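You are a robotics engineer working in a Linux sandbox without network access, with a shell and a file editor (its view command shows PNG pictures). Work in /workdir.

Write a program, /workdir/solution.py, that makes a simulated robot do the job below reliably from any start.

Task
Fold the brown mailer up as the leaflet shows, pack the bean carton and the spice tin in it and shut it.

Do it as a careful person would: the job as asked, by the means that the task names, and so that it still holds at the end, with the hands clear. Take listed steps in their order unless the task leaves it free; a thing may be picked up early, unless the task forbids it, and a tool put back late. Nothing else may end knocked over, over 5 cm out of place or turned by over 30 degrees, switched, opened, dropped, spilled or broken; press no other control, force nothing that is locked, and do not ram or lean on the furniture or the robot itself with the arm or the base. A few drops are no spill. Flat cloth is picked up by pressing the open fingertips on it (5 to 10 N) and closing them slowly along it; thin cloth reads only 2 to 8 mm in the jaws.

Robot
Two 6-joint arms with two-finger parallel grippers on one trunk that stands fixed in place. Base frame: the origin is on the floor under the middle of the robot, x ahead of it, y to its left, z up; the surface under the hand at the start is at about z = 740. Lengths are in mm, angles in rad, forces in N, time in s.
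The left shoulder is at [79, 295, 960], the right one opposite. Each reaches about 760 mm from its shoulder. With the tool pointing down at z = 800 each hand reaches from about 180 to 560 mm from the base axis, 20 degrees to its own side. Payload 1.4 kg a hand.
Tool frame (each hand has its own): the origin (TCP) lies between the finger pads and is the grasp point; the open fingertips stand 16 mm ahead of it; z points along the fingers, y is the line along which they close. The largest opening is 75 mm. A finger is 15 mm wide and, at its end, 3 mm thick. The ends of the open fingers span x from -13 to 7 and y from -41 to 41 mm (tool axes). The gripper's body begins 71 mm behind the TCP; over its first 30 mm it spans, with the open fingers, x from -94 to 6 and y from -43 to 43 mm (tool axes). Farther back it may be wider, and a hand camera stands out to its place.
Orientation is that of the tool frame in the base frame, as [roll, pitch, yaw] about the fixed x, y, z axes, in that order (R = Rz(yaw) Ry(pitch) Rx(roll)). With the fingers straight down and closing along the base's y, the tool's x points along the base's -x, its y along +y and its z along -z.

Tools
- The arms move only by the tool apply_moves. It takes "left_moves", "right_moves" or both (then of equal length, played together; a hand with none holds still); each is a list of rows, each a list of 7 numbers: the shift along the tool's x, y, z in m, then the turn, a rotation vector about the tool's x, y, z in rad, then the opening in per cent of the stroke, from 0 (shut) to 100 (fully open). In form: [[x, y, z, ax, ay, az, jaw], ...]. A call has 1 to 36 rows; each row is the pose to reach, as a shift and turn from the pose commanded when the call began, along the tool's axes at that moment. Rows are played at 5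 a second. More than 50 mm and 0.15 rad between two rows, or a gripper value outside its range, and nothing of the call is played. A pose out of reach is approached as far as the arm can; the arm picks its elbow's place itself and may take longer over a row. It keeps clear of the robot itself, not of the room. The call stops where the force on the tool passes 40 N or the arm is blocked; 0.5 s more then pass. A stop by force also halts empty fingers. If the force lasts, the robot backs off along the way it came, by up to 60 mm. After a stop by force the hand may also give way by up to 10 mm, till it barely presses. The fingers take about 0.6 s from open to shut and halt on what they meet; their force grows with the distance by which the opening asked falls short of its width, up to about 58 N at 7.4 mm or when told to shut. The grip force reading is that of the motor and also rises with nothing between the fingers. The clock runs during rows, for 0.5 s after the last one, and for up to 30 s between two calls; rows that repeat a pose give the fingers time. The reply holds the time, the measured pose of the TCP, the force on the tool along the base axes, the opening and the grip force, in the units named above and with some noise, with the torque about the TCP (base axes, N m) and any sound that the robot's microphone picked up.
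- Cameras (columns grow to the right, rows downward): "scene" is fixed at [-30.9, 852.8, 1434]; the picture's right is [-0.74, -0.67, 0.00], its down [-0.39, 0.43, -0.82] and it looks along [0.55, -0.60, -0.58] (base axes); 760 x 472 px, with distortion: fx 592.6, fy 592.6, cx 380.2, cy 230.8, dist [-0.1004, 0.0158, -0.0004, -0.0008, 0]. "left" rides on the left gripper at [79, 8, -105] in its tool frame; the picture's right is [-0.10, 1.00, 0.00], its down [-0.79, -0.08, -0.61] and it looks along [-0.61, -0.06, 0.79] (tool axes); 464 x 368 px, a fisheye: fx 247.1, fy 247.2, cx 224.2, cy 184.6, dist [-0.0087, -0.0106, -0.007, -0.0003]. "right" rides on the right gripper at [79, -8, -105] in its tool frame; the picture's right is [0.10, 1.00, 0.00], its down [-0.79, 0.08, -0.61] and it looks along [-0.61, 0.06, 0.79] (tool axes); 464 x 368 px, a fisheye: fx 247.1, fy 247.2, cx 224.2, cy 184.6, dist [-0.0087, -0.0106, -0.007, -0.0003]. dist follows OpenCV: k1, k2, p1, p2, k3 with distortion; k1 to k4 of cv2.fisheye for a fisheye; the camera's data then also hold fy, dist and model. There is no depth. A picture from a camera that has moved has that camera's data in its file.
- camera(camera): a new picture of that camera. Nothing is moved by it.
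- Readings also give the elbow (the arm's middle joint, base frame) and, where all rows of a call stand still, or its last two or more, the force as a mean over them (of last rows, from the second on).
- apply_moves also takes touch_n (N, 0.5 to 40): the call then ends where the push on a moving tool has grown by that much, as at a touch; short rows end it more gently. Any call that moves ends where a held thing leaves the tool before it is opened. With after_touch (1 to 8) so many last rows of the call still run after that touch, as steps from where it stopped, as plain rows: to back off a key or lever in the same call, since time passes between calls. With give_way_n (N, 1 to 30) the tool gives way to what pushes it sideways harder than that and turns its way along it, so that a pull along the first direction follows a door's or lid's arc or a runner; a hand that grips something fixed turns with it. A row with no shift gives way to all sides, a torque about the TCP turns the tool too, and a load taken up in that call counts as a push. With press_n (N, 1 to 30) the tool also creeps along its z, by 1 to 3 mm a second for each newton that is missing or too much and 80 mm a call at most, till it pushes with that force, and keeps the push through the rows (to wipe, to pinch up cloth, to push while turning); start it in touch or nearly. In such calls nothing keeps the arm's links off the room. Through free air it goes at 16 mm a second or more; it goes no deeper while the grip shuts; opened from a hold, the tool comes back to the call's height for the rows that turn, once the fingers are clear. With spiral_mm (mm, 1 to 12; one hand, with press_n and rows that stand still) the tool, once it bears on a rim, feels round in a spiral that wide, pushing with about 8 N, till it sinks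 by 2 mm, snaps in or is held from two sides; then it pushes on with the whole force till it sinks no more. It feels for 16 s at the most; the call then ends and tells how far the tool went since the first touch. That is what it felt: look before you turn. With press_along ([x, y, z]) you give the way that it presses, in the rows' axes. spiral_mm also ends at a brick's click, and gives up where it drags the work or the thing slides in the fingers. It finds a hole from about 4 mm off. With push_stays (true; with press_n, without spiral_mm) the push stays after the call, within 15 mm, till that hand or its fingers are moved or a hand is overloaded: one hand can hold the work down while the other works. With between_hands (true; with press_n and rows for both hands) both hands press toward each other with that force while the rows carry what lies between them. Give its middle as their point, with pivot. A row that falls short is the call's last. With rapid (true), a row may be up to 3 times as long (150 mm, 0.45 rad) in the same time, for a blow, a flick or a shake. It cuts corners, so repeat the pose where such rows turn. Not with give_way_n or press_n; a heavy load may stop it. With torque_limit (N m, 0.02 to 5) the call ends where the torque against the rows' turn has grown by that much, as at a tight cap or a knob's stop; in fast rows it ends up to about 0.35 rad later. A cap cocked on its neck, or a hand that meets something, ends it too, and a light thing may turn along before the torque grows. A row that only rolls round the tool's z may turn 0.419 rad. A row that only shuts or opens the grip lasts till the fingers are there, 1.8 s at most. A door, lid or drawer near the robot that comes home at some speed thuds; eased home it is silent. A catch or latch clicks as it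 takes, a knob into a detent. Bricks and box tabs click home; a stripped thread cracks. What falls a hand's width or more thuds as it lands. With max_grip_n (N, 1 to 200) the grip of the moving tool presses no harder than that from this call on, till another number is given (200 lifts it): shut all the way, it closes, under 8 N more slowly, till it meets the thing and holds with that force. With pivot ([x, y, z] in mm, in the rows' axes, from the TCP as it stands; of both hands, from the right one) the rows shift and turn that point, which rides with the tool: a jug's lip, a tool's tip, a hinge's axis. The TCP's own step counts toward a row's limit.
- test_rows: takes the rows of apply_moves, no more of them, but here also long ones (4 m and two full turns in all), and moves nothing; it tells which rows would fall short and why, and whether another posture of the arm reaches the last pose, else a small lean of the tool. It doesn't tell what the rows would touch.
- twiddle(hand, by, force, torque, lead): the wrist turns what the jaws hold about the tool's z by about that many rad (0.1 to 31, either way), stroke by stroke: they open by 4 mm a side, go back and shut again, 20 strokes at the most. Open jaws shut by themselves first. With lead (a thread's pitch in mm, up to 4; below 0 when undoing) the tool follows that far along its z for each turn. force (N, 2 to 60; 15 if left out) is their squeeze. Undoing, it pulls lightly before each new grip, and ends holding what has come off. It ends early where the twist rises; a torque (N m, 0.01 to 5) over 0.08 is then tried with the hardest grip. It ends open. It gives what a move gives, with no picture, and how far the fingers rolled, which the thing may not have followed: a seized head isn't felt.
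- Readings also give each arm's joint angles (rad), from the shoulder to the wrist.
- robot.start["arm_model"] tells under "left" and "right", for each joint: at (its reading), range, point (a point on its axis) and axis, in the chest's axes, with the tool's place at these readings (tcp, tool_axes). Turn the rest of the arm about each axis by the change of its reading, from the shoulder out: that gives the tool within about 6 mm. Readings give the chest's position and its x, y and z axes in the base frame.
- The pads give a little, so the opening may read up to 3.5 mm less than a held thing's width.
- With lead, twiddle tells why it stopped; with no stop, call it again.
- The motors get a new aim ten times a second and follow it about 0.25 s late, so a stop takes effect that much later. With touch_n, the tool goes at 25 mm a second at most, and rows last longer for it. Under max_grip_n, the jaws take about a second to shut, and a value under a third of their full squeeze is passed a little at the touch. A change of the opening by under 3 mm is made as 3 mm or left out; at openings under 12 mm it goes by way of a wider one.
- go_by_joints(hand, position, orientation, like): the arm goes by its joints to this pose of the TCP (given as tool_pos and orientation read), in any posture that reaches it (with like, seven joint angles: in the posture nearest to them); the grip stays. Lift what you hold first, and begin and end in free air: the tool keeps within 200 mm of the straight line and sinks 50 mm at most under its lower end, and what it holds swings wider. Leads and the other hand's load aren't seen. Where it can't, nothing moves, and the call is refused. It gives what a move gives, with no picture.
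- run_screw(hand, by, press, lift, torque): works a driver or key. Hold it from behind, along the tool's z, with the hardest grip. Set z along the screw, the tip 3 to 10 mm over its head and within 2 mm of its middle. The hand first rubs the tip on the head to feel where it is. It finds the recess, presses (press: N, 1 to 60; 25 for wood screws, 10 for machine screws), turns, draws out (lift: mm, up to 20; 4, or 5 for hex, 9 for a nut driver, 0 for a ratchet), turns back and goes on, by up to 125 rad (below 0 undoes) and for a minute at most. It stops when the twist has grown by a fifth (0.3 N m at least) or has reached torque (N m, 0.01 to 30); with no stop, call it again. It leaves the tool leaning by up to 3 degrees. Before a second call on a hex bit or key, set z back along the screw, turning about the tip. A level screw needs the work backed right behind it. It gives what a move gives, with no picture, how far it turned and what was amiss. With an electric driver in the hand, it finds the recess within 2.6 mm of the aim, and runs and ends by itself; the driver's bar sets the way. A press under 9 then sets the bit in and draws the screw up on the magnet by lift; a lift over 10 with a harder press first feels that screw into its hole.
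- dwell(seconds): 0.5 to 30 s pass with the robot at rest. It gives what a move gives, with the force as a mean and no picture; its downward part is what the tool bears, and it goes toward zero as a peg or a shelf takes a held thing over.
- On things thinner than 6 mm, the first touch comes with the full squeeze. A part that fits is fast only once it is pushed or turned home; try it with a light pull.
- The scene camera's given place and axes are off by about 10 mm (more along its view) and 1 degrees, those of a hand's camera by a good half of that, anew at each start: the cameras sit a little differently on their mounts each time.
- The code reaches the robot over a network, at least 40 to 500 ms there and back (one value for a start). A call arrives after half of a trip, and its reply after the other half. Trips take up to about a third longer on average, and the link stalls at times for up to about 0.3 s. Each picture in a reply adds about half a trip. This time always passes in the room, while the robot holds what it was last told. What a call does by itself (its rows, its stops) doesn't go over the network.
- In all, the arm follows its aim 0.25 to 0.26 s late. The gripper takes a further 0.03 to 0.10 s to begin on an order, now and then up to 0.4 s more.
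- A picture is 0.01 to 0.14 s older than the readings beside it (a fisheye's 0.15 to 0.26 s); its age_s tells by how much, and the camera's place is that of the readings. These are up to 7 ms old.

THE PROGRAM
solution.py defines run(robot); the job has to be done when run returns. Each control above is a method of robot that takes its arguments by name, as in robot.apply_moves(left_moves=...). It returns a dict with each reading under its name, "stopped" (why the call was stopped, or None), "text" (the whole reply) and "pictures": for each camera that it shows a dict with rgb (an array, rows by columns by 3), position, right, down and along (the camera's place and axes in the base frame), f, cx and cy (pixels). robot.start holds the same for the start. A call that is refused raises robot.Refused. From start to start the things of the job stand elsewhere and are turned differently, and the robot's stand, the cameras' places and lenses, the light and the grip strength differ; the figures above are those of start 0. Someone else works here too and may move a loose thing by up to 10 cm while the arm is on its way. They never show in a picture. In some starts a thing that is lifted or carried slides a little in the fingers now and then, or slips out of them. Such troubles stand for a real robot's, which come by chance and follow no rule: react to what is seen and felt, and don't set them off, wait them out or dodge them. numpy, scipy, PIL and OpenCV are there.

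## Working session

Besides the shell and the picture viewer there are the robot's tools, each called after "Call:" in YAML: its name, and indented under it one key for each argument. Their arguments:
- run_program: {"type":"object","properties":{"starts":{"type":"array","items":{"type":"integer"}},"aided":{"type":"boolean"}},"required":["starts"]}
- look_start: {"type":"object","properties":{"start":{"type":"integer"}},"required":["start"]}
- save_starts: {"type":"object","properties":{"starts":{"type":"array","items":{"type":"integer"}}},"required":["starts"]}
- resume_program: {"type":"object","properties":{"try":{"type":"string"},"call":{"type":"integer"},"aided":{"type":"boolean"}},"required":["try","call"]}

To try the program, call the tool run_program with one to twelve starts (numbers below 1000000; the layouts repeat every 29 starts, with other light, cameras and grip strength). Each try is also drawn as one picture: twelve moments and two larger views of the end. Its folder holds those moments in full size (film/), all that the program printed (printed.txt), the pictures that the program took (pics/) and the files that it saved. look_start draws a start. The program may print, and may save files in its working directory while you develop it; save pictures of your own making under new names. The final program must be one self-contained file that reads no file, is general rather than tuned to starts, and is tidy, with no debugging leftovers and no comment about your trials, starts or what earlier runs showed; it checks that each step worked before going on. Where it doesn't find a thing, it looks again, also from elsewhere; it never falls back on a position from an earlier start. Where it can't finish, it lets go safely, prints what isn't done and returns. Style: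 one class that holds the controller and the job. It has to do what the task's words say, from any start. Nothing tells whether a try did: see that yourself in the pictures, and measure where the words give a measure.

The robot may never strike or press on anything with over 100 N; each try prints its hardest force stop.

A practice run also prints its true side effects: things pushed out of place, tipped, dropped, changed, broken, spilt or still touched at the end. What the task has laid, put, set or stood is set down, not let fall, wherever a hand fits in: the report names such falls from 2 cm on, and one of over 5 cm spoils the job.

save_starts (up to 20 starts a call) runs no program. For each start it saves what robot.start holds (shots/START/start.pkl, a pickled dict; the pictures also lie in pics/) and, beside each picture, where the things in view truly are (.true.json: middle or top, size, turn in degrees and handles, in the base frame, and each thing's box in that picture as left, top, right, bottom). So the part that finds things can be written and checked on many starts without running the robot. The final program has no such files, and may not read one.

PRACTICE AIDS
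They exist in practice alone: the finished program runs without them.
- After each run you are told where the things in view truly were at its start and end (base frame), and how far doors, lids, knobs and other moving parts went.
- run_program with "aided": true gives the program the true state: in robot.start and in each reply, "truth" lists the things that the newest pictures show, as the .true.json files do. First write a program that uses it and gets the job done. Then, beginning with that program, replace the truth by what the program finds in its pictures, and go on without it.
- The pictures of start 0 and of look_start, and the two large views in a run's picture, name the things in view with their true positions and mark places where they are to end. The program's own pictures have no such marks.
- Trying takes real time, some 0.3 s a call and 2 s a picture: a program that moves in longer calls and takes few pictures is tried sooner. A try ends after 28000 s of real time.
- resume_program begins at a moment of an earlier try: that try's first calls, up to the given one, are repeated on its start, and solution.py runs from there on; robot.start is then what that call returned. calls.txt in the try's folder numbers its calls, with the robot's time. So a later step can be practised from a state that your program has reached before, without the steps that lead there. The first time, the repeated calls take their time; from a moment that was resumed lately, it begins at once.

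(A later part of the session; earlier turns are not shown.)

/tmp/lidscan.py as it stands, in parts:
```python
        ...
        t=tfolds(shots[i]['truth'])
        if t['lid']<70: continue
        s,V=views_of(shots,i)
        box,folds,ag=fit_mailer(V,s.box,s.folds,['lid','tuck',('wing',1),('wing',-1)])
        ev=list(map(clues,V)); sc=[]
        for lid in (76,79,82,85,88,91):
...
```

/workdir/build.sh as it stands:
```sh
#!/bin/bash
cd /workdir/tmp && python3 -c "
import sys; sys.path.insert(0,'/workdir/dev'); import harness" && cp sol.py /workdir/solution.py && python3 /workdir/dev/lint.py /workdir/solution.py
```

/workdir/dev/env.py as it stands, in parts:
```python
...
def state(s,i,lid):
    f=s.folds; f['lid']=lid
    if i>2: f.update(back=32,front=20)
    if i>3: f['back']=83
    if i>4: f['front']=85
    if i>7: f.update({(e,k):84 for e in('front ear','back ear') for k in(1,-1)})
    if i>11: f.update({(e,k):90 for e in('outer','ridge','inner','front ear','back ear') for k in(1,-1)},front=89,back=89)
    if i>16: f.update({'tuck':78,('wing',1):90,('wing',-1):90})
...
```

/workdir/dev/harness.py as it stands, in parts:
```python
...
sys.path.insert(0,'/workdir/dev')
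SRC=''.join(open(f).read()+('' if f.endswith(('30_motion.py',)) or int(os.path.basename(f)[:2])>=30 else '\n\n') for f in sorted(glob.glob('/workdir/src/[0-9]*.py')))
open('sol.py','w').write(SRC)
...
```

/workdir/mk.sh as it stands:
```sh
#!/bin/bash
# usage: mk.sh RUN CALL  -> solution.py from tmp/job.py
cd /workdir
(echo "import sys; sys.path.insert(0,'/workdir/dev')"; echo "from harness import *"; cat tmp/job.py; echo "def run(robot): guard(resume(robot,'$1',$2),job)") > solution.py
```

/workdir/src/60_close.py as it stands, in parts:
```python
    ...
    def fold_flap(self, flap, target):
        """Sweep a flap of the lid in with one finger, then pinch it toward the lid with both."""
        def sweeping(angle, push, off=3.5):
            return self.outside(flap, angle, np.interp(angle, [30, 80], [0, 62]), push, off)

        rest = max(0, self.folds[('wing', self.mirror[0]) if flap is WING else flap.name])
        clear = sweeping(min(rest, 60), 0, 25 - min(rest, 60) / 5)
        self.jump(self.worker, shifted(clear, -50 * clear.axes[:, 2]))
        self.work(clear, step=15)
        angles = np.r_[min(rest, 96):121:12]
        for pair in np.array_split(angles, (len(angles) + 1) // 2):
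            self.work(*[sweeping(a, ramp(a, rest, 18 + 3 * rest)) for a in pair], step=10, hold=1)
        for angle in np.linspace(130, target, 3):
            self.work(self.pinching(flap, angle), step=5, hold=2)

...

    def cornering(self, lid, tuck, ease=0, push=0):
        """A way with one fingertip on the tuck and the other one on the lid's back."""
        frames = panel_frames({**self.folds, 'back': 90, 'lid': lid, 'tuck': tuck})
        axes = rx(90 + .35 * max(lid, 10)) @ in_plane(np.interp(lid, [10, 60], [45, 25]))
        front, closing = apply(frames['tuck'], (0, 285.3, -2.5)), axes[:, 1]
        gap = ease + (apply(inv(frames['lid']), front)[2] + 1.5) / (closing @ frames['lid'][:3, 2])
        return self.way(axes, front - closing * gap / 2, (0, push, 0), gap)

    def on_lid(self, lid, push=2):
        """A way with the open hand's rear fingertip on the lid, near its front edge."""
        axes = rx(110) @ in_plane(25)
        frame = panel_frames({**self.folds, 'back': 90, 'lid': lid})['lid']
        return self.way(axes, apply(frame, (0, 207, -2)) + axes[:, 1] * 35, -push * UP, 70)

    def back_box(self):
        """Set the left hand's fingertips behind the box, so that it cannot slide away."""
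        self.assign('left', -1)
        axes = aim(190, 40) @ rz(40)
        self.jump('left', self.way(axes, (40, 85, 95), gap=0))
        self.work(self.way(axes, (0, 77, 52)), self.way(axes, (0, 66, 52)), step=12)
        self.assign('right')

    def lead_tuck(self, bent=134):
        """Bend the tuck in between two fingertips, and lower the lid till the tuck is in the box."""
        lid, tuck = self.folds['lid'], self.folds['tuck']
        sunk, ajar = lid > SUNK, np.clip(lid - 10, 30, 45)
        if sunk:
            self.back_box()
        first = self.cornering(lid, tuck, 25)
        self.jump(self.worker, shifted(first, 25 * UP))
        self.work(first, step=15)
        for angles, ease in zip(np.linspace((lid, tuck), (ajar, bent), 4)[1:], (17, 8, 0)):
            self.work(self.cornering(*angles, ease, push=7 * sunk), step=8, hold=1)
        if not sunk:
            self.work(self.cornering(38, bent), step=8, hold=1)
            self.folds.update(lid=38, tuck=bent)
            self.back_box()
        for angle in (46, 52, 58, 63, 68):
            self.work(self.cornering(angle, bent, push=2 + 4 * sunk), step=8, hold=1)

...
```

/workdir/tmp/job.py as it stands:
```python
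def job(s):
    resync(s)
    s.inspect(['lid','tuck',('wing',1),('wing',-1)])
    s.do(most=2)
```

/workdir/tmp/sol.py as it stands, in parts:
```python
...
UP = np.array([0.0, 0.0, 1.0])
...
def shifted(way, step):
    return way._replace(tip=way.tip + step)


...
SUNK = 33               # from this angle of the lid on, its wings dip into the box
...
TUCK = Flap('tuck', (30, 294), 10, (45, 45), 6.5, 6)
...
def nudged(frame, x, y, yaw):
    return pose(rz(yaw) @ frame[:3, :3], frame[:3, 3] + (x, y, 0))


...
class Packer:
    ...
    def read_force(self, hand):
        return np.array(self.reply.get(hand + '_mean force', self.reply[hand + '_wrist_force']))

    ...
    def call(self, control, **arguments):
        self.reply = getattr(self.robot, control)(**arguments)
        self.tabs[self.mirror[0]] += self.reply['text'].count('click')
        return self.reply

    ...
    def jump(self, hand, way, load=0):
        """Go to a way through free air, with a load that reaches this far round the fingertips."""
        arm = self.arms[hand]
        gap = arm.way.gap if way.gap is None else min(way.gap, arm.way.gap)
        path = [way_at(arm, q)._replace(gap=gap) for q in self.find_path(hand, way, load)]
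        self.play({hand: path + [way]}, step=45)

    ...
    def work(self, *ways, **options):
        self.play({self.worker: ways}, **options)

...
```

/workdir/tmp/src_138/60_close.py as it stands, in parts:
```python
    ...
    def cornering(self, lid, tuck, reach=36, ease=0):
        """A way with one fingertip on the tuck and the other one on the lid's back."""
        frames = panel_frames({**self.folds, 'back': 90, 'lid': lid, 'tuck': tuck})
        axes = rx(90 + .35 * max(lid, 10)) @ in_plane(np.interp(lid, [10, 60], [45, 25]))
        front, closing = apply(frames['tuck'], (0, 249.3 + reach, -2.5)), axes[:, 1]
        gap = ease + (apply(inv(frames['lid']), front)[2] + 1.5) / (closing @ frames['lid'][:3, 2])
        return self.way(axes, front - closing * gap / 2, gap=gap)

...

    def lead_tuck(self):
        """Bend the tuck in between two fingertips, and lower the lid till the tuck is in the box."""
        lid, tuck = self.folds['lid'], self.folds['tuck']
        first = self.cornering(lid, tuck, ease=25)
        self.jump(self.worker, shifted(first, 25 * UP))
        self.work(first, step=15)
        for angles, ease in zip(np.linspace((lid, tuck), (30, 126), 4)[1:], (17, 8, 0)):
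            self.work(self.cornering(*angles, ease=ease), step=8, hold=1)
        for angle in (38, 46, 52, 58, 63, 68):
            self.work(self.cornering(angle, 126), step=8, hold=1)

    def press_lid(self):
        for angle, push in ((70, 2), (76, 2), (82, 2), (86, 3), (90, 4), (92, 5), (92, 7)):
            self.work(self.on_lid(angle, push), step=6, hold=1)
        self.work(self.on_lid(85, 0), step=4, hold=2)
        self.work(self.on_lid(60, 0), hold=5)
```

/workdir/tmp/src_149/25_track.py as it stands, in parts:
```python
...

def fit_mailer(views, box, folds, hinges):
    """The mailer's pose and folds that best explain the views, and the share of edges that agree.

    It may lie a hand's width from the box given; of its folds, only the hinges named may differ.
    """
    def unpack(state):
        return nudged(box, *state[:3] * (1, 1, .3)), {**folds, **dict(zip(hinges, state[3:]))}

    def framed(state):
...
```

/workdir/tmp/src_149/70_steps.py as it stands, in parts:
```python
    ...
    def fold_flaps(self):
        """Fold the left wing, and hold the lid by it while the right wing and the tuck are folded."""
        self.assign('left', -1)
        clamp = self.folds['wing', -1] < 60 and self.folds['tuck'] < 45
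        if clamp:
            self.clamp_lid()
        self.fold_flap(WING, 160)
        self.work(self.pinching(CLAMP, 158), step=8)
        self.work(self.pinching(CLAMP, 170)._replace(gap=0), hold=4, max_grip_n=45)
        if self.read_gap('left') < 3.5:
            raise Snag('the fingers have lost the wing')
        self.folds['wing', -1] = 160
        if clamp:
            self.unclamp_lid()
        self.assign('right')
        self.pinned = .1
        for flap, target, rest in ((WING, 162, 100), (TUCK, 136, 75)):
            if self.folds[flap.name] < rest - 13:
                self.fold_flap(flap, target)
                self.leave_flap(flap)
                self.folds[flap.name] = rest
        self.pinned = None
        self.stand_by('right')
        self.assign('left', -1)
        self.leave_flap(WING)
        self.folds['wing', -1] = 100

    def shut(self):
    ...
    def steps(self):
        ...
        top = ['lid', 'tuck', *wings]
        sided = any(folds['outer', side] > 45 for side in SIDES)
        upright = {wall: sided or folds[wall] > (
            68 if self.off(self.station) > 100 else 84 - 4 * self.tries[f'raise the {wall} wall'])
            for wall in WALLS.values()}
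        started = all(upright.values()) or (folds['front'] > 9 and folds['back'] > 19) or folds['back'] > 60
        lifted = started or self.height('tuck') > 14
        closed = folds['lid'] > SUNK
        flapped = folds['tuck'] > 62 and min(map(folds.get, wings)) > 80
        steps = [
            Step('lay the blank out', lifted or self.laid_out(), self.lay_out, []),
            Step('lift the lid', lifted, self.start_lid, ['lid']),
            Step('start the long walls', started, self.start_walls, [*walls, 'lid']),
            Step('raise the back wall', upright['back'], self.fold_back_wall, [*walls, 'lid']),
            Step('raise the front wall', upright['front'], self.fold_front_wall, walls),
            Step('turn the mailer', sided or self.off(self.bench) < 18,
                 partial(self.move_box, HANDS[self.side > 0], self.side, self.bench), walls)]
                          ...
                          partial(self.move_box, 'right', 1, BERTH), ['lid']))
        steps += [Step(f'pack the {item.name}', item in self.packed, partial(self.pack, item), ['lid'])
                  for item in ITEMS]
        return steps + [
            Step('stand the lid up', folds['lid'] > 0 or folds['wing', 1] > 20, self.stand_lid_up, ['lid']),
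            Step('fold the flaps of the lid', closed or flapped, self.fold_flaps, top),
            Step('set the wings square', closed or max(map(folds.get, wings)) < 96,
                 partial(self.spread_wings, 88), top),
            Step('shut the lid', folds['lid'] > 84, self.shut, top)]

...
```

```bash
cd /workdir; cat > /tmp/e.py <<'E'
def sub(p,a,b):
    p='/workdir/src/'+p; s=open(p).read(); assert s.count(a)==1,(p,a,s.count(a)); open(p,'w').write(s.replace(a,b))
p='/workdir/src/60_close.py'; s=open(p).read()
a=s.index('    def lead_tuck(self')
s=s[:a]+'''    def lead_tuck(self):
        """Bend the tuck in between two fingertips, and lower the lid till the tuck is in the box.

        The farther the tuck has sprung back, the farther it is bent. Bent too far, it stays
        so and no longer bears on the front wall, which is what keeps the lid shut.
        """
        lid, tuck = self.folds['lid'], self.folds['tuck']
        sunk, ajar, bent = lid > SUNK, np.clip(lid - 10, 30, 45), np.interp(tuck, [60, 74], [133, 122])
        if sunk:
            self.back_box()
        first = self.cornering(lid, tuck, 25)
        self.jump(self.worker, shifted(first, 25 * UP))
        self.work(first, step=15)
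        for angles, ease in zip(np.linspace((lid, tuck), (ajar, bent), 4)[1:], (17, 8, 0)):
            self.work(self.cornering(*angles, ease, push=6 * sunk), step=8, hold=1)
        if not sunk:
            self.work(self.cornering(38, bent), step=8, hold=1)
            self.folds.update(lid=38, tuck=bent)
            self.back_box()
        for angle in (46, 52, 58, 63, 68):
            self.work(self.cornering(angle, bent), step=8, hold=1)
        self.work(self.cornering(72, bent - 5, reach=29), step=8, hold=1)

    def press_lid(self):
        """Press the lid home, unless the tuck meets something, and hold it till its crease has set."""
        for angle, push in ((73, 2), (78, 2), (82, 2), (86, 3), (90, 4)):
            self.work(self.on_lid(angle, push), step=6, hold=1)
            if self.read_force(self.worker)[2] > 20:
                break
        else:
            self.call('dwell', seconds=20)
            self.work(self.on_lid(92, 5), self.on_lid(92, 7), step=3, hold=3)
            self.work(self.on_lid(85, 0), step=4, hold=2)
        self.work(self.on_lid(60, 0), hold=5)
'''
open(p,'w').write(s)
sub('60_close.py','def cornering(self, lid, tuck, ease=0, push=0):','def cornering(self, lid, tuck, ease=0, push=0, reach=36):')
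sub('60_close.py','(0, 285.3, -2.5)','(0, 249.3 + reach, -2.5)')
sub('60_close.py','np.linspace(130, target, 3)','np.linspace(min(130, target), target, 3)')
sub('70_steps.py','(TUCK, 136, 75)','(TUCK, 126, 68)')
sub('70_steps.py',"folds['tuck'] > 62 and","folds['tuck'] > 55 and")
sub('70_steps.py',"folds['lid'] > 84, self.shut","folds['lid'] > 86.5, self.shut")
sub('25_track.py','''        return nudged(box, *state[:3] * (1, 1, .3)), {**folds, **dict(zip(hinges, state[3:]))}
''','''        return nudged(box, *state[:3] * (1, 1, .3)), confined({**folds, **dict(zip(hinges, state[3:]))})
''')
sub('25_track.py','''def fit_mailer(''','''def confined(folds):
    """The folds as the walls allow them: a lid that is nearly shut has its flaps against them."""
    if folds['lid'] < 70:
        return folds
    lid = min(folds['lid'], 91)
    return {**folds, 'lid': lid, 'tuck': 179.5 - lid, ('wing', 1): 89, ('wing', -1): 89}


def fit_mailer(''')
E
python3 /tmp/e.py; ./build.sh; python3 - <<'E'
s=open('/tmp/lidscan.py').read()
a=s.index("        ev=list(map(clues,V))")
s=s[:a]+"        print(d[-12:],'true %.0f/%.0f seen %.1f/%.0f'%(t['lid'],t['tuck'],folds['lid'],folds['tuck']),'%.2f'%ag)\n"
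s=s.replace("if t['lid']<70: continue","if t['lid']<30: continue")
open('/tmp/lidscan2.py','w').write(s)
E
python3 /tmp/lidscan2.py
```

```text
unused top []
unused def __init__
undefined set()
attrs set, never read set()
long [] lines 2038
/133_start51 true 91/89 seen 90.5/89 0.70
/133_start54 true 89/91 seen 90.0/90 0.68
/133_start56 true 91/89 seen 91.0/88 0.65
/137_start64 true 91/89 seen 89.0/90 0.60
/137_start67 true 87/93 seen 83.7/96 0.65
/137_start68 true 90/89 seen 90.0/90 0.61
139_start100 true 91/89 seen 91.0/88 0.69
139_start104 true 91/88 seen 91.0/88 0.63
139_start110 true 92/88 seen 90.5/89 0.65
150_start121 true 45/80 seen 46.4/79 0.66
150_start121 true 80/98 seen 80.1/99 0.64
150_start123 true 91/89 seen 90.0/90 0.65
150_start124 true 52/72 seen 52.9/70 0.67
150_start124 true 91/88 seen 90.0/90 0.68
150_start126 true 79/98 seen 80.0/100 0.63
150_start126 true 87/93 seen 83.8/96 0.62
150_start127 true 91/88 seen 89.0/90 0.65
150_start130 true 46/81 seen 47.5/81 0.64
150_start130 true 91/89 seen 91.0/88 0.69
```

```bash
cd /workdir; sed -i 's/((73, 2), (78, 2), (82, 2)/((71, 2), (76, 2), (82, 2)/' src/60_close.py; ./mk.sh 139_start104 997; cat > tl.sh <<'E'
#!/bin/bash
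# tl.sh DIR : closing trace
awk '/== 17|== 18/{p=1} p' $1/trace.txt | grep -e lead_tuck -e press_lid -e 'seen off' -e '== ' -e SNAG | cut -c1-110 | sed -E 's/lead_tuck:[0-9]+/T/; s/press_lid:[0-9]+/P/; s/^\[[0-9]+\] //'
E
chmod +x tl.sh
```

```text
(no output)
```

Call:
resume_program:
  try: "138_start104"
  call: 883
  aided: true

```text
start 104: the program ran to its end; ended at 1698 s after 64 calls; force stops 0; side effects: none; picture: runs/151_start104/film.png
truly, at the start (base frame, mm): brown mailer middle [471.0, -203.0, 741.0], turned -112.0 degrees; bean carton middle [567.0, 212.0, 751.0], turned -148.0 degrees; brown mailer inside top [475.0, -204.0, 743.0], turned -112.0 degrees; spice tin middle [514.0, -451.0, 749.0], turned 66.0 degrees; brown mailer right inner wall middle [392.0, -399.0, 741.0], turned to 0.0 degrees (shut 90.0, open 0.0); brown mailer right wall top middle [406.0, -365.0, 741.0], turned to 0.0 degrees (shut 90.0, open 0.0); brown mailer right outer wall middle [420.0, -330.0, 741.0], turned to 0.0 degrees (shut 90.0, open 0.0); brown mailer right front ear middle [336.0, -285.0, 741.0], turned to -0.0 degrees (shut 90.0, open 0.0); brown mailer right back ear middle [511.0, -356.0, 741.0], turned to 0.0 degrees (shut 90.0, open 0.0); brown mailer right lid wing middle [603.0, -383.0, 741.0], turned to 0.0 degrees (shut 90.0, open 0.0)
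truly, at the end (base frame, mm): brown mailer right wall top middle [446.0, -102.0, 810.0], turned to 88.7 degrees (shut 90.0, open 0.0); brown mailer right lid wing middle [447.0, -94.0, 782.0], turned to 89.1 degrees (shut 90.0, open 0.0); brown mailer right outer wall middle [447.0, -105.0, 776.0], turned to 89.6 degrees (shut 90.0, open 0.0); brown mailer right inner wall middle [446.0, -98.0, 776.0], turned to 90.7 degrees (shut 90.0, open 0.0); brown mailer lid middle [439.0, -2.0, 807.0], turned to 91.1 degrees (shut 90.0, open 0.0); brown mailer left wall top middle [432.0, 98.0, 810.0], turned to 87.2 degrees (shut 90.0, open 0.0); brown mailer front wall middle [377.0, -6.0, 775.0], turned to 89.2 degrees (shut 90.0, open 0.0); brown mailer left outer wall middle [432.0, 102.0, 776.0], turned to 89.6 degrees (shut 90.0, open 0.0); brown mailer left inner wall middle [432.0, 94.0, 776.0], turned to 92.2 degrees (shut 90.0, open 0.0); brown mailer left lid wing middle [433.0, 91.0, 782.0], turned to 89.1 degrees (shut 90.0, open 0.0)
truly, parts that move: brown mailer right inner wall turns from 90 (shut) to 0 (open) degrees: 0 at the start, 0 to 90.7 on the way, 90.7 at the end; brown mailer right wall top turns from 90 (shut) to 0 (open) degrees: 0 at the start, 0 to 88.7 on the way, 88.7 at the end; brown mailer right outer wall turns from 90 (shut) to 0 (open) degrees: 0 at the start, 0 to 89.6 on the way, 89.6 at the end; brown mailer right front ear turns from 90 (shut) to 0 (open) degrees: -0 at the start, -0 to -0 on the way, -0 at the end; brown mailer right back ear turns from 90 (shut) to 0 (open) degrees: 0 at the start, 0 to 0 on the way, 0 at the end; brown mailer right lid wing turns from 90 (shut) to 0 (open) degrees: 0 at the start, 0 to 89.1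 on the way, 89.1 at the end; brown mailer tuck flap turns from 90 (shut) to 0 (open) degrees: 67.5 at the start, 67.5 to 115.9 on the way, 88.6 at the end; brown mailer lid turns from 90 (shut) to 0 (open) degrees: 3.3 at the start, 3.3 to 91.1 on the way, 91.1 at the end
[1061] end | 439 -2 741 -86 innerR=91 topR=89 outerR=90 fearR=90 bearR=90 wingR=89 front=89 back=91 fearL=90 outerL=90 lid=91 bearL=90 innerL=92 topL=87 wingL=89 tuck=89
18:1018
```

```bash
cd /workdir; ./tl.sh runs/151*
```

```text
== 18 shut the lid [1018]
T r(0 48 230.0) F(1 -4 -1) g58.0/0 | 
T r(0 46 205.6) F(-0 4 1) g58.0/0 | lid=6
T r(1 23 184.4) F(-0 4 2) g55.0/0 | lid=19 tuck=76
T r(-1 7 163.4) F(1 -2 1) g45.2/1 | 433 -2 741 -86 tuck=100
T r(-2 -4 144.7) F(-1 0 5) g32.9/1 | lid=34 tuck=115
T r(-3 -9 136.2) F(1 0 4) g33.1/3 | 435 -2 741 -86 wingR=88 lid=40
T r(-2 -16 125.2) F(-0 -1 5) g34.2/3 | lid=47
T r(-2 -19 114.9) F(0 -0 4) g35.5/3 | 436 -1 741 -86 lid=53
T r(-2 -24 103.1) F(0 -3 5) g39.0/3 | 438 -1 741 -86 back=91 lid=61 tuck=108
T r(-2 -25 95.2) F(1 -3 6) g39.8/3 | 439 -1 741 -86 lid=65
T r(-1 -27 86.4) F(-0 -3 5) g43.3/3 | 440 -2 741 -86 lid=71 tuck=103
T r(-2 -29 87.2) F(-2 1 2) g37.9/3 | tuck=106
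P r(1 -45 84.2) F(1 -1 -0) g70.4/0 | tuck=103
P r(-0 -48 75.8) F(0 1 4) g70.3/0 | lid=77 tuck=100
P r(0 -49 68.5) F(0 -1 4) g70.3/0 | lid=81 wingL=89 tuck=97
P r(0 -50 62.3) F(-0 0 3) g70.3/0 | lid=86 tuck=94
P r(-0 -51 56.9) F(-1 0 4) g70.4/0 | lid=89 tuck=90
P r(-0 -52 52.8) F(1 -1 7) g70.6/1 | lid=91 tuck=88
P r(-1 -46 66.8) F(-0 1 -2) g70.3/0 | 
P r(1 -39 96.6) F(-1 0 -2) g70.3/0 | 
   seen off (-1 -0 0.5) wingR 89/89 lid 91/91 wingL 89/89 tuck 88/89 ton tin
```

```bash
cd /workdir && ./build.sh && wc -l solution.py && cp solution.py tmp/solution_152.py && rm -rf tmp/src_152 && cp -r src tmp/src_152 && cat src/60_close.py
```

```text
unused top []
unused def __init__
undefined set()
attrs set, never read set()
long [] lines 2038
2038 solution.py

    # ---- Packing

    def holding(self, place, grip):
        """The way of the open hand round an item at the place, with its lower fingertip on the table."""
        height = abs(grip[2, 1]) * STROKE / 2
        return Way(place[:3, :3] @ grip, place[:3, 3] + height * UP, np.zeros(3), STROKE)

    def handles(self, item, place, *grips):
        """Whether the hand can take the item from the place with one of the grips."""
        return any(all(self.reaches(item.hand, shifted(self.holding(place, grip), height * UP))
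                       for height in (0, 70)) for grip in grips)

    def choose_grip(self, item, tilts):
        """Tool axes in the item's frame with which the hand can take it across its width, or None."""
        grips = (rz(flip) @ rx(lean) @ aim(0, tilt)
                 for lean, tilt, flip in product((0, 8, -8), tilts, (0, 180)))
        return next((grip for grip in grips if self.handles(item, self.places[item], grip)), None)

    def find(self, item):
        """Look for the item if its place is not known."""
        for hand in (item.hand, *HANDS):
            if self.places[item] is None:
                views = self.look_around(hand, SURVEY[:2] + SURVEY[-1:])
                self.places[item] = self.locate(item, views, self.area)
        if self.places[item] is None:
            raise Snag(f'the {item.name} is not to be seen')

    def holds(self, item):
        return abs(self.read_gap(item.hand) - item.size[1]) < 7

    def pick(self, item, tilts):
        """Take the item with the fingers at one of the tilts; gives the grip."""
        hand = item.hand
        for _ in range(8):
            searched = self.places[item] is None
            self.find(item)
            place, grip = self.places[item], self.choose_grip(item, tilts)
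            if grip is None:
                self.places[item] = None
                raise Snag(f'the {item.name} is out of reach')
            above = shifted(self.holding(place, grip), 60 * UP)
            self.jump(hand, above)
            self.play({hand: [above]}, hold=2, max_grip_n=200)
            seen = self.locate(item, [self.view(hand)], grown(covered([place], [footprint(item)]), 120))
            seen = self.places[item] = place if seen is None and searched else seen
            if seen is None:
                continue
            if (seen[:3, 0] @ place[:3, 0]) < 0:
                seen = self.places[item] = nudged(seen, 0, 0, 180)
            if norm(seen[:3, 3] - place[:3, 3]) > 15 or abs(wrap(yaw_of(seen) - yaw_of(place))) > 8:
                continue
            if self.grasp(item, self.holding(seen, grip)):
                return grip
        raise Snag(f'the {item.name} cannot be picked up')

    def grasp(self, item, goal):
        """Come down round the item, making up for what the joints trail by, and lift it a little."""
        hand, way = item.hand, goal
        for height in (42, 33):
            self.play({hand: [shifted(way, height * UP)]}, hold=1)
            way = shifted(way, .8 * (goal.tip - apply(self.tool_pose(hand), TIP)) * (1, 1, 0))
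        self.play({hand: [shifted(way, (item.size[2] - 8) * UP)]}, step=6, hold=1)
        if self.read_force(hand)[2] < 9:
            self.land(hand, way)
            self.play({hand: [shifted(way, 3 * UP)]})
            self.play({hand: [shifted(way, 3 * UP)._replace(gap=0)]}, hold=4, max_grip_n=item.squeeze)
            self.play({hand: [shifted(way, 25 * UP)._replace(gap=0)]}, step=8)
            if self.holds(item):
                return True
            self.play({hand: [shifted(way, 6 * UP)._replace(gap=0), shifted(way, 6 * UP)]}, hold=2)
        self.play({hand: [shifted(way, 60 * UP)]}, max_grip_n=200)
        return False

    def make_sure(self, item):
        if not self.holds(item):
            self.places[item] = None
            raise Snag(f'the {item.name} has slipped from the fingers')

    def set_down(self, item, spot, grip):
        way = self.holding(spot, grip)
        self.play({item.hand: [shifted(way, 25 * UP)._replace(gap=0)]})
        self.make_sure(item)
        self.play({item.hand: [shifted(way, 4 * UP)._replace(gap=0)]}, step=6, hold=1)
        self.play({item.hand: [shifted(way, 4 * UP)]}, hold=3, max_grip_n=200)
        self.play({item.hand: [shifted(way, 70 * UP)]})
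        self.places[item] = spot

    def overhang(self, item):
        """How far the held item's middle lies ahead of the fingertips, as the hand's camera sees it."""
        view, grip = self.view(item.hand), aim(0, item.tilt)
        held = inv(pose(grip, 3 * UP - grip @ TIP) @ self.arms[item.hand].mount)
        change, agreed = fit_edges([(likeness(view, item.colour), block(item))],
                                   lambda change: [(view.lens, [held @ twist(change)])],
                                   vec(10, 1, 3, .08, .1, .02), (40, 24, 12, 6, 4))
        return change[0] if agreed > .25 else 0

    def stow(self, item):
        """Set the item that its hand holds down on the mailer's floor."""
        self.assign(item.hand)
        x, y, yaw = item.berth
        axes = rz(yaw) @ rx(item.lean) @ aim(0, item.tilt)
        tipped = 1 + item.size[1] / 2 * cos_sin(abs(item.lean))[1]
        self.jump(item.hand, self.way(axes, (np.sign(x) * 200, -30, 130)), 60)
        self.make_sure(item)
        x, y, _ = vec(x, y, 0) - rz(yaw)[:, 0] * self.overhang(item)
        tips = [vec(.8 * x, -36, 125), vec(.85 * x, -12, 90), vec(.95 * x, y - 10, 40)]
        above = [self.way(axes, tip) for tip in tips]
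        self.work(*above, step=15)
        for tip in np.linspace(tips[-1], (x, y, 10 + tipped), 6):
            self.work(self.way(axes, tip), hold=1)
            self.make_sure(item)
            if self.read_force(item.hand)[2] > 11:
                break
        self.work(self.way(axes, tip - tipped * UP), step=4, hold=1)
        if self.holds(item) and self.tip(item.hand)[2] < 35:
            self.packed.add(item)
        self.let_go(item.size[1] + 8)
        self.work(*above[::-1], step=15)

    # ---- Shutting

    def outside(self, flap, angle, gap, push=1, off=3.5):
        """A way with the front finger's tip at the outer face of a wing or of the tuck."""
        upright = max(0, cos_sin(angle)[0])
        lean = flap.lean * push * upright
        frame = panel_frames({**self.folds, 'lid': self.folds['lid'] + lean, flap.name: angle})[flap.name]
        lid = rx(90 + max(3, self.folds['lid']) + 9 * upright)
        inset = np.interp(angle, [24, 60, 100, 130], [0, 1, 1, .4]) * flap.inset
        spot = vec(*flap.spot, -off) - (0, inset, 0)
        return self.way(lid @ in_plane(np.interp(angle, [60, 130], flap.slants)),
                        apply(frame, spot) - lid[:, 2] * gap / 2,
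                        flap.push * push * (frame[:3, 2] - .7 * (flap is WING) * upright * frame[:3, 0]), gap)

    def pinching(self, flap, angle):
        """A way with one fingertip on the flap, and the other one behind the lid."""
        frames = panel_frames({**self.folds, flap.name: angle})
        x, y, height = apply(inv(frames['lid']) @ frames[flap.name], (*flap.spot, 0))
        return self.way(frames['lid'][:3, :3] @ in_plane(flap.slants[1]),
                        apply(frames['lid'], (x, y, height / 2)), gap=height + 3)

    def fold_flap(self, flap, target):
        """Sweep a flap of the lid in with one finger, then pinch it toward the lid with both."""
        def sweeping(angle, push, off=3.5):
            return self.outside(flap, angle, np.interp(angle, [30, 80], [0, 62]), push, off)

        rest = max(0, self.folds[('wing', self.mirror[0]) if flap is WING else flap.name])
        clear = sweeping(min(rest, 60), 0, 25 - min(rest, 60) / 5)
        self.jump(self.worker, shifted(clear, -50 * clear.axes[:, 2]))
        self.work(clear, step=15)
        angles = np.r_[min(rest, 96):121:12]
        for pair in np.array_split(angles, (len(angles) + 1) // 2):
            self.work(*[sweeping(a, ramp(a, rest, 18 + 3 * rest)) for a in pair], step=10, hold=1)
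        for angle in np.linspace(min(130, target), target, 3):
            self.work(self.pinching(flap, angle), step=5, hold=2)

    def leave_flap(self, flap):
        clear = self.outside(flap, 60, 62, 0, 12)
        self.work(self.outside(flap, 125, 56, .5), hold=2, max_grip_n=200)
        self.work(self.outside(flap, 95, 62, 0), clear, step=12)
        self.work(shifted(clear, -70 * clear.axes[:, 2]))

    def on_wing(self, lid, x=74, y=203, slant=74):
        """A way with the helping hand astride the lid, or the flat wing at its own side."""
        frame = panel_frames({**self.folds, 'lid': lid})['lid']
        axes = frame[:3, :3] if x < 100 else rx(90 + max(3, lid))
        return self.way(axes @ in_plane(-slant) @ rz(180), apply(frame, (-x, y, 0)), gap=50)

    def to_lid(self):
        return [self.on_wing(self.folds['lid'], *spot) for spot in ((180, 260, 50), (140, 230, 55), ())]

    def clamp_lid(self):
        ways = self.to_lid()
        self.jump(self.helper, ways[0])
        self.help(*ways, hold=1)
        self.help(ways[-1]._replace(gap=0), hold=3, max_grip_n=50)
        if not 1 < self.read_gap(self.helper) < 8:
            raise Snag('the fingers have missed the lid')
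        self.pinned = .1

    def unclamp_lid(self):
        ways, self.pinned = self.to_lid(), None
        self.help(ways[-1]._replace(gap=0))
        self.help(ways[-1], hold=2, max_grip_n=200)
        self.help(*ways[::-1])

    def bend_lid(self, target, rest=6):
        """Bend the clamped lid forward, bearing down through it so that the box stays."""
        def bearing(lid):
            force = rx(90 + lid) @ vec(0, -9, np.interp(lid, [rest, target], [0, 3]))
            return self.on_wing(lid)._replace(gap=0, force=self.box[:3, :3] @ force)

        self.help(*map(bearing, np.linspace(self.folds['lid'], target, 8)), step=8, hold=2)
        self.help(*map(bearing, np.linspace(target, rest, 6)), step=8)
        self.folds['lid'] = rest

    def spreading(self, angle, back=0, push=0):
        """A way with the inner finger at the inner face of the wing's free edge."""
        frames = panel_frames({**self.folds, WING.name: angle})
        axes = aim(120, 68)
        edge = apply(frames[WING.name], (149, 188, 1.5))
        outward = unit(axes[:, 1] * axes[0, 1])
        return self.way(axes, edge + (20 - back) * axes[:, 2] + 25 * outward, push * outward, 50)

    def spread_wings(self, target):
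        """Bend both wings outward at once, so that they come to rest square."""
        def both(*poses):
            ways = {}
            for hand, side in zip(HANDS, (-1, 1)):
                self.assign(hand, side)
                ways[hand] = [self.spreading(*p) for p in poses]
            return ways

        for hand, ways in both((45, 60)).items():
            self.jump(hand, ways[0])
        self.play(both((45, 60), (112, 38), (112, 0)), hold=1)
        for angle in (100, 94, target):
            self.play(both((angle, 0, .5)), step=6, hold=2)
        self.play(both((100, 0), (100, 38), (45, 60)), step=12)
        self.folds.update({('wing', side): 92 for side in SIDES})

    def cornering(self, lid, tuck, ease=0, push=0, reach=36):
        """A way with one fingertip on the tuck and the other one on the lid's back."""
        frames = panel_frames({**self.folds, 'back': 90, 'lid': lid, 'tuck': tuck})
        axes = rx(90 + .35 * max(lid, 10)) @ in_plane(np.interp(lid, [10, 60], [45, 25]))
        front, closing = apply(frames['tuck'], (0, 249.3 + reach, -2.5)), axes[:, 1]
        gap = ease + (apply(inv(frames['lid']), front)[2] + 1.5) / (closing @ frames['lid'][:3, 2])
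        return self.way(axes, front - closing * gap / 2, (0, push, 0), gap)

    def on_lid(self, lid, push=2):
        """A way with the open hand's rear fingertip on the lid, near its front edge."""
        axes = rx(110) @ in_plane(25)
        frame = panel_frames({**self.folds, 'back': 90, 'lid': lid})['lid']
        return self.way(axes, apply(frame, (0, 207, -2)) + axes[:, 1] * 35, -push * UP, 70)

    def back_box(self):
        """Set the left hand's fingertips behind the box, so that it cannot slide away."""
        self.assign('left', -1)
        axes = aim(190, 40) @ rz(40)
        self.jump('left', self.way(axes, (40, 85, 95), gap=0))
        self.work(self.way(axes, (0, 77, 52)), self.way(axes, (0, 66, 52)), step=12)
        self.assign('right')

    def lead_tuck(self):
        """Bend the tuck in between two fingertips, and lower the lid till the tuck is in the box.

        The farther the tuck has sprung back, the farther it is bent. Bent too far, it stays
        so and no longer bears on the front wall, which is what keeps the lid shut.
        """
        lid, tuck = self.folds['lid'], self.folds['tuck']
        sunk, ajar, bent = lid > SUNK, np.clip(lid - 10, 30, 45), np.interp(tuck, [60, 74], [133, 122])
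        if sunk:
            self.back_box()
        first = self.cornering(lid, tuck, 25)
        self.jump(self.worker, shifted(first, 25 * UP))
        self.work(first, step=15)
        for angles, ease in zip(np.linspace((lid, tuck), (ajar, bent), 4)[1:], (17, 8, 0)):
            self.work(self.cornering(*angles, ease, push=6 * sunk), step=8, hold=1)
        if not sunk:
            self.work(self.cornering(38, bent), step=8, hold=1)
            self.folds.update(lid=38, tuck=bent)
            self.back_box()
        for angle in (46, 52, 58, 63, 68):
            self.work(self.cornering(angle, bent), step=8, hold=1)
        self.work(self.cornering(72, bent - 5, reach=29), step=8, hold=1)

    def press_lid(self):
        """Press the lid home, unless the tuck meets something, and hold it till its crease has set."""
        for angle, push in ((71, 2), (76, 2), (82, 2), (86, 3), (90, 4)):
            self.work(self.on_lid(angle, push), step=6, hold=1)
            if self.read_force(self.worker)[2] > 20:
                break
        else:
            self.call('dwell', seconds=20)
            self.work(self.on_lid(92, 5), self.on_lid(92, 7), step=3, hold=3)
            self.work(self.on_lid(85, 0), step=4, hold=2)
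        self.work(self.on_lid(60, 0), hold=5)
```

Call:
run_program:
  starts: [132,133,134,135,136,137,138,139,140,141,142,143]

```text
start 132: the program ran to its end; ended at 2211 s after 1036 calls; force stops 1, the hardest at 40 N; side effects: none; picture: runs/152_start132/film.png
truly, at the start (base frame, mm): brown mailer middle [414.0, 1.0, 741.0], turned 154.0 degrees; bean carton middle [580.0, 313.0, 751.0], turned -134.0 degrees; brown mailer inside top [413.0, -3.0, 743.0], turned 154.0 degrees; spice tin middle [401.0, -489.0, 749.0], turned 80.0 degrees; brown mailer right front ear middle [342.0, 142.0, 741.0], turned to -0.0 degrees (shut 90.0, open 0.0); brown mailer right outer wall middle [291.0, 62.0, 741.0], turned to -0.0 degrees (shut 90.0, open 0.0); brown mailer right wall top middle [258.0, 78.0, 741.0], turned to -0.0 degrees (shut 90.0, open 0.0); brown mailer right inner wall middle [225.0, 95.0, 741.0], turned to -0.0 degrees (shut 90.0, open 0.0); brown mailer front wall middle [457.0, 86.0, 741.0], turned to 0.0 degrees (shut 90.0, open 0.0); brown mailer right back ear middle [258.0, -27.0, 741.0], turned to 0.0 degrees (shut 90.0, open 0.0); brown mailer back wall middle [372.0, -85.0, 741.0], turned to -0.0 degrees (shut 90.0, open 0.0); brown mailer right lid wing middle [225.0, -117.0, 741.0], turned to 0.0 degrees (shut 90.0, open 0.0); brown mailer tuck flap middle [290.0, -250.0, 741.0], turned to -0.0 degrees (shut 90.0, open 0.0); brown mailer left front ear middle [570.0, 28.0, 741.0], turned to -0.0 degrees (shut 90.0, open 0.0); brown mailer lid middle [330.0, -169.0, 741.0], turned to -0.0 degrees (shut 90.0, open 0.0); brown mailer left outer wall middle [538.0, -60.0, 741.0], turned to 0.0 degrees (shut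 90.0, open 0.0)
truly, at the end (base frame, mm): brown mailer right wall top middle [428.0, -107.0, 809.0], turned to 91.2 degrees (shut 90.0, open 0.0); brown mailer left wall top middle [415.0, 93.0, 810.0], turned to 82.2 degrees (shut 90.0, open 0.0); brown mailer right outer wall middle [429.0, -111.0, 776.0], turned to 89.6 degrees (shut 90.0, open 0.0); brown mailer right lid wing middle [429.0, -99.0, 782.0], turned to 89.1 degrees (shut 90.0, open 0.0); brown mailer right inner wall middle [428.0, -103.0, 776.0], turned to 88.2 degrees (shut 90.0, open 0.0); brown mailer left outer wall middle [414.0, 96.0, 776.0], turned to 89.6 degrees (shut 90.0, open 0.0); brown mailer left inner wall middle [415.0, 89.0, 777.0], turned to 97.2 degrees (shut 90.0, open 0.0); brown mailer left lid wing middle [416.0, 85.0, 782.0], turned to 89.3 degrees (shut 90.0, open 0.0); brown mailer front wall middle [360.0, -12.0, 775.0], turned to 89.2 degrees (shut 90.0, open 0.0); brown mailer lid middle [422.0, -7.0, 807.0], turned to 91.1 degrees (shut 90.0, open 0.0)
truly, parts that move: brown mailer right front ear turns from 90 (shut) to 0 (open) degrees: -0 at the start, -68.9 to 150.7 on the way, 89.5 at the end; brown mailer right outer wall turns from 90 (shut) to 0 (open) degrees: -0 at the start, -0 to 90.4 on the way, 89.6 at the end; brown mailer right wall top turns from 90 (shut) to 0 (open) degrees: -0 at the start, -0.1 to 99.8 on the way, 91.2 at the end; brown mailer right inner wall turns from 90 (shut) to 0 (open) degrees: -0 at the start, -1.1 to 108.3 on the way, 88.2 at the end; brown mailer front wall turns from 90 (shut) to 0 (open) degrees: 0 at the start, 0 to 158.5 on the way, 89.2 at the end; brown mailer right back ear turns from 90 (shut) to 0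 (open) degrees: 0 at the start, -28.6 to 166.4 on the way, 89.6 at the end; brown mailer back wall turns from 90 (shut) to 0 (open) degrees: -0 at the start, -0 to 149 on the way, 91.1 at the end; brown mailer right lid wing turns from 90 (shut) to 0 (open) degrees: 0 at the start, -0.2 to 161.5 on the way, 89.1 at the end
Trouble: stopped in row 3 (right hand): the force on the tool passed its limit at 40 N (the readings are from after the stop); the commanded pose is now the measured one
Trouble: the spice tin has slipped from the fingers

start 133: the program ran to its end; ended at 2026 s after 1158 calls; force stops 0; side effects: none; picture: runs/152_start133/film.png
truly, at the start (base frame, mm): brown mailer middle [471.0, -203.0, 741.0], turned -112.0 degrees; bean carton middle [567.0, 212.0, 751.0], turned -148.0 degrees; brown mailer inside top [475.0, -204.0, 743.0], turned -112.0 degrees; spice tin middle [514.0, -451.0, 749.0], turned 66.0 degrees; brown mailer right inner wall middle [392.0, -399.0, 741.0], turned to 0.0 degrees (shut 90.0, open 0.0); brown mailer right wall top middle [406.0, -365.0, 741.0], turned to 0.0 degrees (shut 90.0, open 0.0); brown mailer right front ear middle [336.0, -285.0, 741.0], turned to -0.0 degrees (shut 90.0, open 0.0); brown mailer right outer wall middle [420.0, -330.0, 741.0], turned to 0.0 degrees (shut 90.0, open 0.0); brown mailer right back ear middle [511.0, -356.0, 741.0], turned to 0.0 degrees (shut 90.0, open 0.0)
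truly, at the end (base frame, mm): brown mailer middle [476.0, -9.0, 741.0], turned -73.0 degrees; bean carton middle [481.0, 25.0, 754.0], turned 104.0 degrees; spice tin middle [488.0, -68.0, 752.0], turned 16.0 degrees; brown mailer left wall top middle [447.0, 87.0, 810.0], turned to 87.9 degrees (shut 90.0, open 0.0); brown mailer left lid wing middle [445.0, 78.0, 822.0], turned to 89.1 degrees (shut 90.0, open 0.0); brown mailer right lid wing middle [499.0, -99.0, 822.0], turned to 88.4 degrees (shut 90.0, open 0.0); brown mailer left outer wall middle [446.0, 90.0, 776.0], turned to 89.6 degrees (shut 90.0, open 0.0); brown mailer right wall top middle [506.0, -105.0, 810.0], turned to 89.9 degrees (shut 90.0, open 0.0); brown mailer tuck flap middle [414.0, -28.0, 861.0], turned to 64.6 degrees (shut 90.0, open 0.0); brown mailer left inner wall middle [448.0, 83.0, 776.0], turned to 91.5 degrees (shut 90.0, open 0.0); brown mailer right outer wall middle [506.0, -108.0, 776.0], turned to 89.6 degrees (shut 90.0, open 0.0); brown mailer front wall middle [418.0, -27.0, 775.0], turned to 90.8 degrees (shut 90.0, open 0.0); brown mailer lid middle [486.0, -6.0, 843.0], turned to 54.7 degrees (shut 90.0, open 0.0); brown mailer back wall middle [534.0, 9.0, 776.0], turned to 91.1 degrees (shut 90.0, open 0.0)
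truly, parts that move: brown mailer right inner wall turns from 90 (shut) to 0 (open) degrees: 0 at the start, 0 to 99.6 on the way, 89.5 at the end; brown mailer right wall top turns from 90 (shut) to 0 (open) degrees: 0 at the start, 0 to 99.7 on the way, 89.9 at the end; brown mailer right front ear turns from 90 (shut) to 0 (open) degrees: -0 at the start, -61.7 to 151 on the way, 89.6 at the end; brown mailer right outer wall turns from 90 (shut) to 0 (open) degrees: 0 at the start, -0.1 to 90.4 on the way, 89.6 at the end; brown mailer right back ear turns from 90 (shut) to 0 (open) degrees: 0 at the start, -21.7 to 162.4 on the way, 89.6 at the end; brown mailer front wall turns from 90 (shut) to 0 (open) degrees: 0 at the start, 0 to 156.3 on the way, 90.8 at the end; brown mailer back wall turns from 90 (shut) to 0 (open) degrees: -0 at the start, -0 to 146.5 on the way, 91.1 at the end; brown mailer right lid wing turns from 90 (shut) to 0 (open) degrees: 0 at the start, 0 to 163.8 on the way, 88.4 at the end
Not done: shut the lid.

start 134: the program ran to its end; ended at 1678 s after 985 calls; force stops 0; side effects: sampler beans was dropped, not set down; bean carton was let fall 6 cm into its place; picture: runs/152_start134/film.png
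truly, at the start (base frame, mm): brown mailer middle [374.0, 34.0, 741.0], turned -62.0 degrees; bean carton middle [528.0, 326.0, 751.0], turned 5.0 degrees; brown mailer inside top [378.0, 36.0, 743.0], turned -62.0 degrees; spice tin middle [381.0, -238.0, 749.0], turned 91.0 degrees; brown mailer front wall middle [290.0, -10.0, 741.0], turned to 0.0 degrees (shut 90.0, open 0.0); brown mailer right front ear middle [351.0, -122.0, 741.0], turned to -0.0 degrees (shut 90.0, open 0.0); brown mailer right outer wall middle [439.0, -87.0, 741.0], turned to 0.0 degrees (shut 90.0, open 0.0); brown mailer left front ear middle [231.0, 103.0, 741.0], turned to -0.0 degrees (shut 90.0, open 0.0); brown mailer right wall top middle [457.0, -120.0, 741.0], turned to 0.0 degrees (shut 90.0, open 0.0); brown mailer right inner wall middle [474.0, -152.0, 741.0], turned to 0.0 degrees (shut 90.0, open 0.0); brown mailer left outer wall middle [310.0, 156.0, 741.0], turned to 0.0 degrees (shut 90.0, open 0.0); brown mailer back wall middle [459.0, 79.0, 741.0], turned to -0.0 degrees (shut 90.0, open 0.0); brown mailer right back ear middle [517.0, -34.0, 741.0], turned to 0.0 degrees (shut 90.0, open 0.0); brown mailer left wall top middle [292.0, 189.0, 741.0], turned to 0.0 degrees (shut 90.0, open 0.0); brown mailer left inner wall middle [275.0, 221.0, 741.0], turned to 0.0 degrees (shut 90.0, open 0.0); brown mailer left back ear middle [398.0, 191.0, 741.0], turned to 0.0 degrees (shut 90.0, open 0.0)
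truly, at the end (base frame, mm): brown mailer middle [422.0, -7.0, 741.0], turned -88.0 degrees; bean carton middle [520.0, 512.0, 751.0], turned 97.0 degrees; brown mailer inside top [426.0, -7.0, 743.0], turned -88.0 degrees; spice tin middle [430.0, -62.0, 752.0], turned 2.0 degrees; brown mailer left lid wing middle [481.0, 113.0, 870.0], turned to 0.1 degrees (shut 90.0, open 0.0); brown mailer right lid wing middle [490.0, -122.0, 870.0], turned to 0.1 degrees (shut 90.0, open 0.0); brown mailer right wall top middle [425.0, -107.0, 809.0], turned to 92.0 degrees (shut 90.0, open 0.0); brown mailer left wall top middle [418.0, 93.0, 810.0], turned to 87.2 degrees (shut 90.0, open 0.0); brown mailer right outer wall middle [425.0, -111.0, 776.0], turned to 89.6 degrees (shut 90.0, open 0.0); brown mailer left outer wall middle [418.0, 96.0, 776.0], turned to 89.6 degrees (shut 90.0, open 0.0); brown mailer right inner wall middle [425.0, -104.0, 776.0], turned to 87.4 degrees (shut 90.0, open 0.0); brown mailer left inner wall middle [418.0, 89.0, 776.0], turned to 92.2 degrees (shut 90.0, open 0.0); brown mailer tuck flap middle [488.0, -5.0, 960.0], turned to -0.2 degrees (shut 90.0, open 0.0); brown mailer front wall middle [360.0, -9.0, 775.0], turned to 89.4 degrees (shut 90.0, open 0.0); brown mailer lid middle [485.0, -5.0, 869.0], turned to -0.9 degrees (shut 90.0, open 0.0); brown mailer back wall middle [483.0, -5.0, 776.0], turned to 89.4 degrees (shut 90.0, open 0.0)
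truly, parts that move: brown mailer front wall turns from 90 (shut) to 0 (open) degrees: 0 at the start, 0 to 155.8 on the way, 89.4 at the end; brown mailer right front ear turns from 90 (shut) to 0 (open) degrees: -0 at the start, -60 to 147.1 on the way, 89.5 at the end; brown mailer right outer wall turns from 90 (shut) to 0 (open) degrees: 0 at the start, 0 to 90.4 on the way, 89.6 at the end; brown mailer left front ear turns from 90 (shut) to 0 (open) degrees: -0 at the start, -60 to 146 on the way, 89.5 at the end; brown mailer right wall top turns from 90 (shut) to 0 (open) degrees: 0 at the start, 0 to 99.8 on the way, 92 at the end; brown mailer right inner wall turns from 90 (shut) to 0 (open) degrees: 0 at the start, -1.2 to 99.5 on the way, 87.4 at the end; brown mailer left outer wall turns from 90 (shut) to 0 (open) degrees: 0 at the start, 0 to 90.4 on the way, 89.6 at the end; brown mailer back wall turns from 90 (shut) to 0 (open) degrees: -0 at the start, -0.1 to 148.9 on the way, 89.4 at the end
Trouble: the bean carton has slipped from the fingers
Trouble: the bean carton is not to be seen
Trouble: the bean carton is not to be seen
Trouble: the bean carton is out of reach
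Trouble: the bean carton is not to be seen
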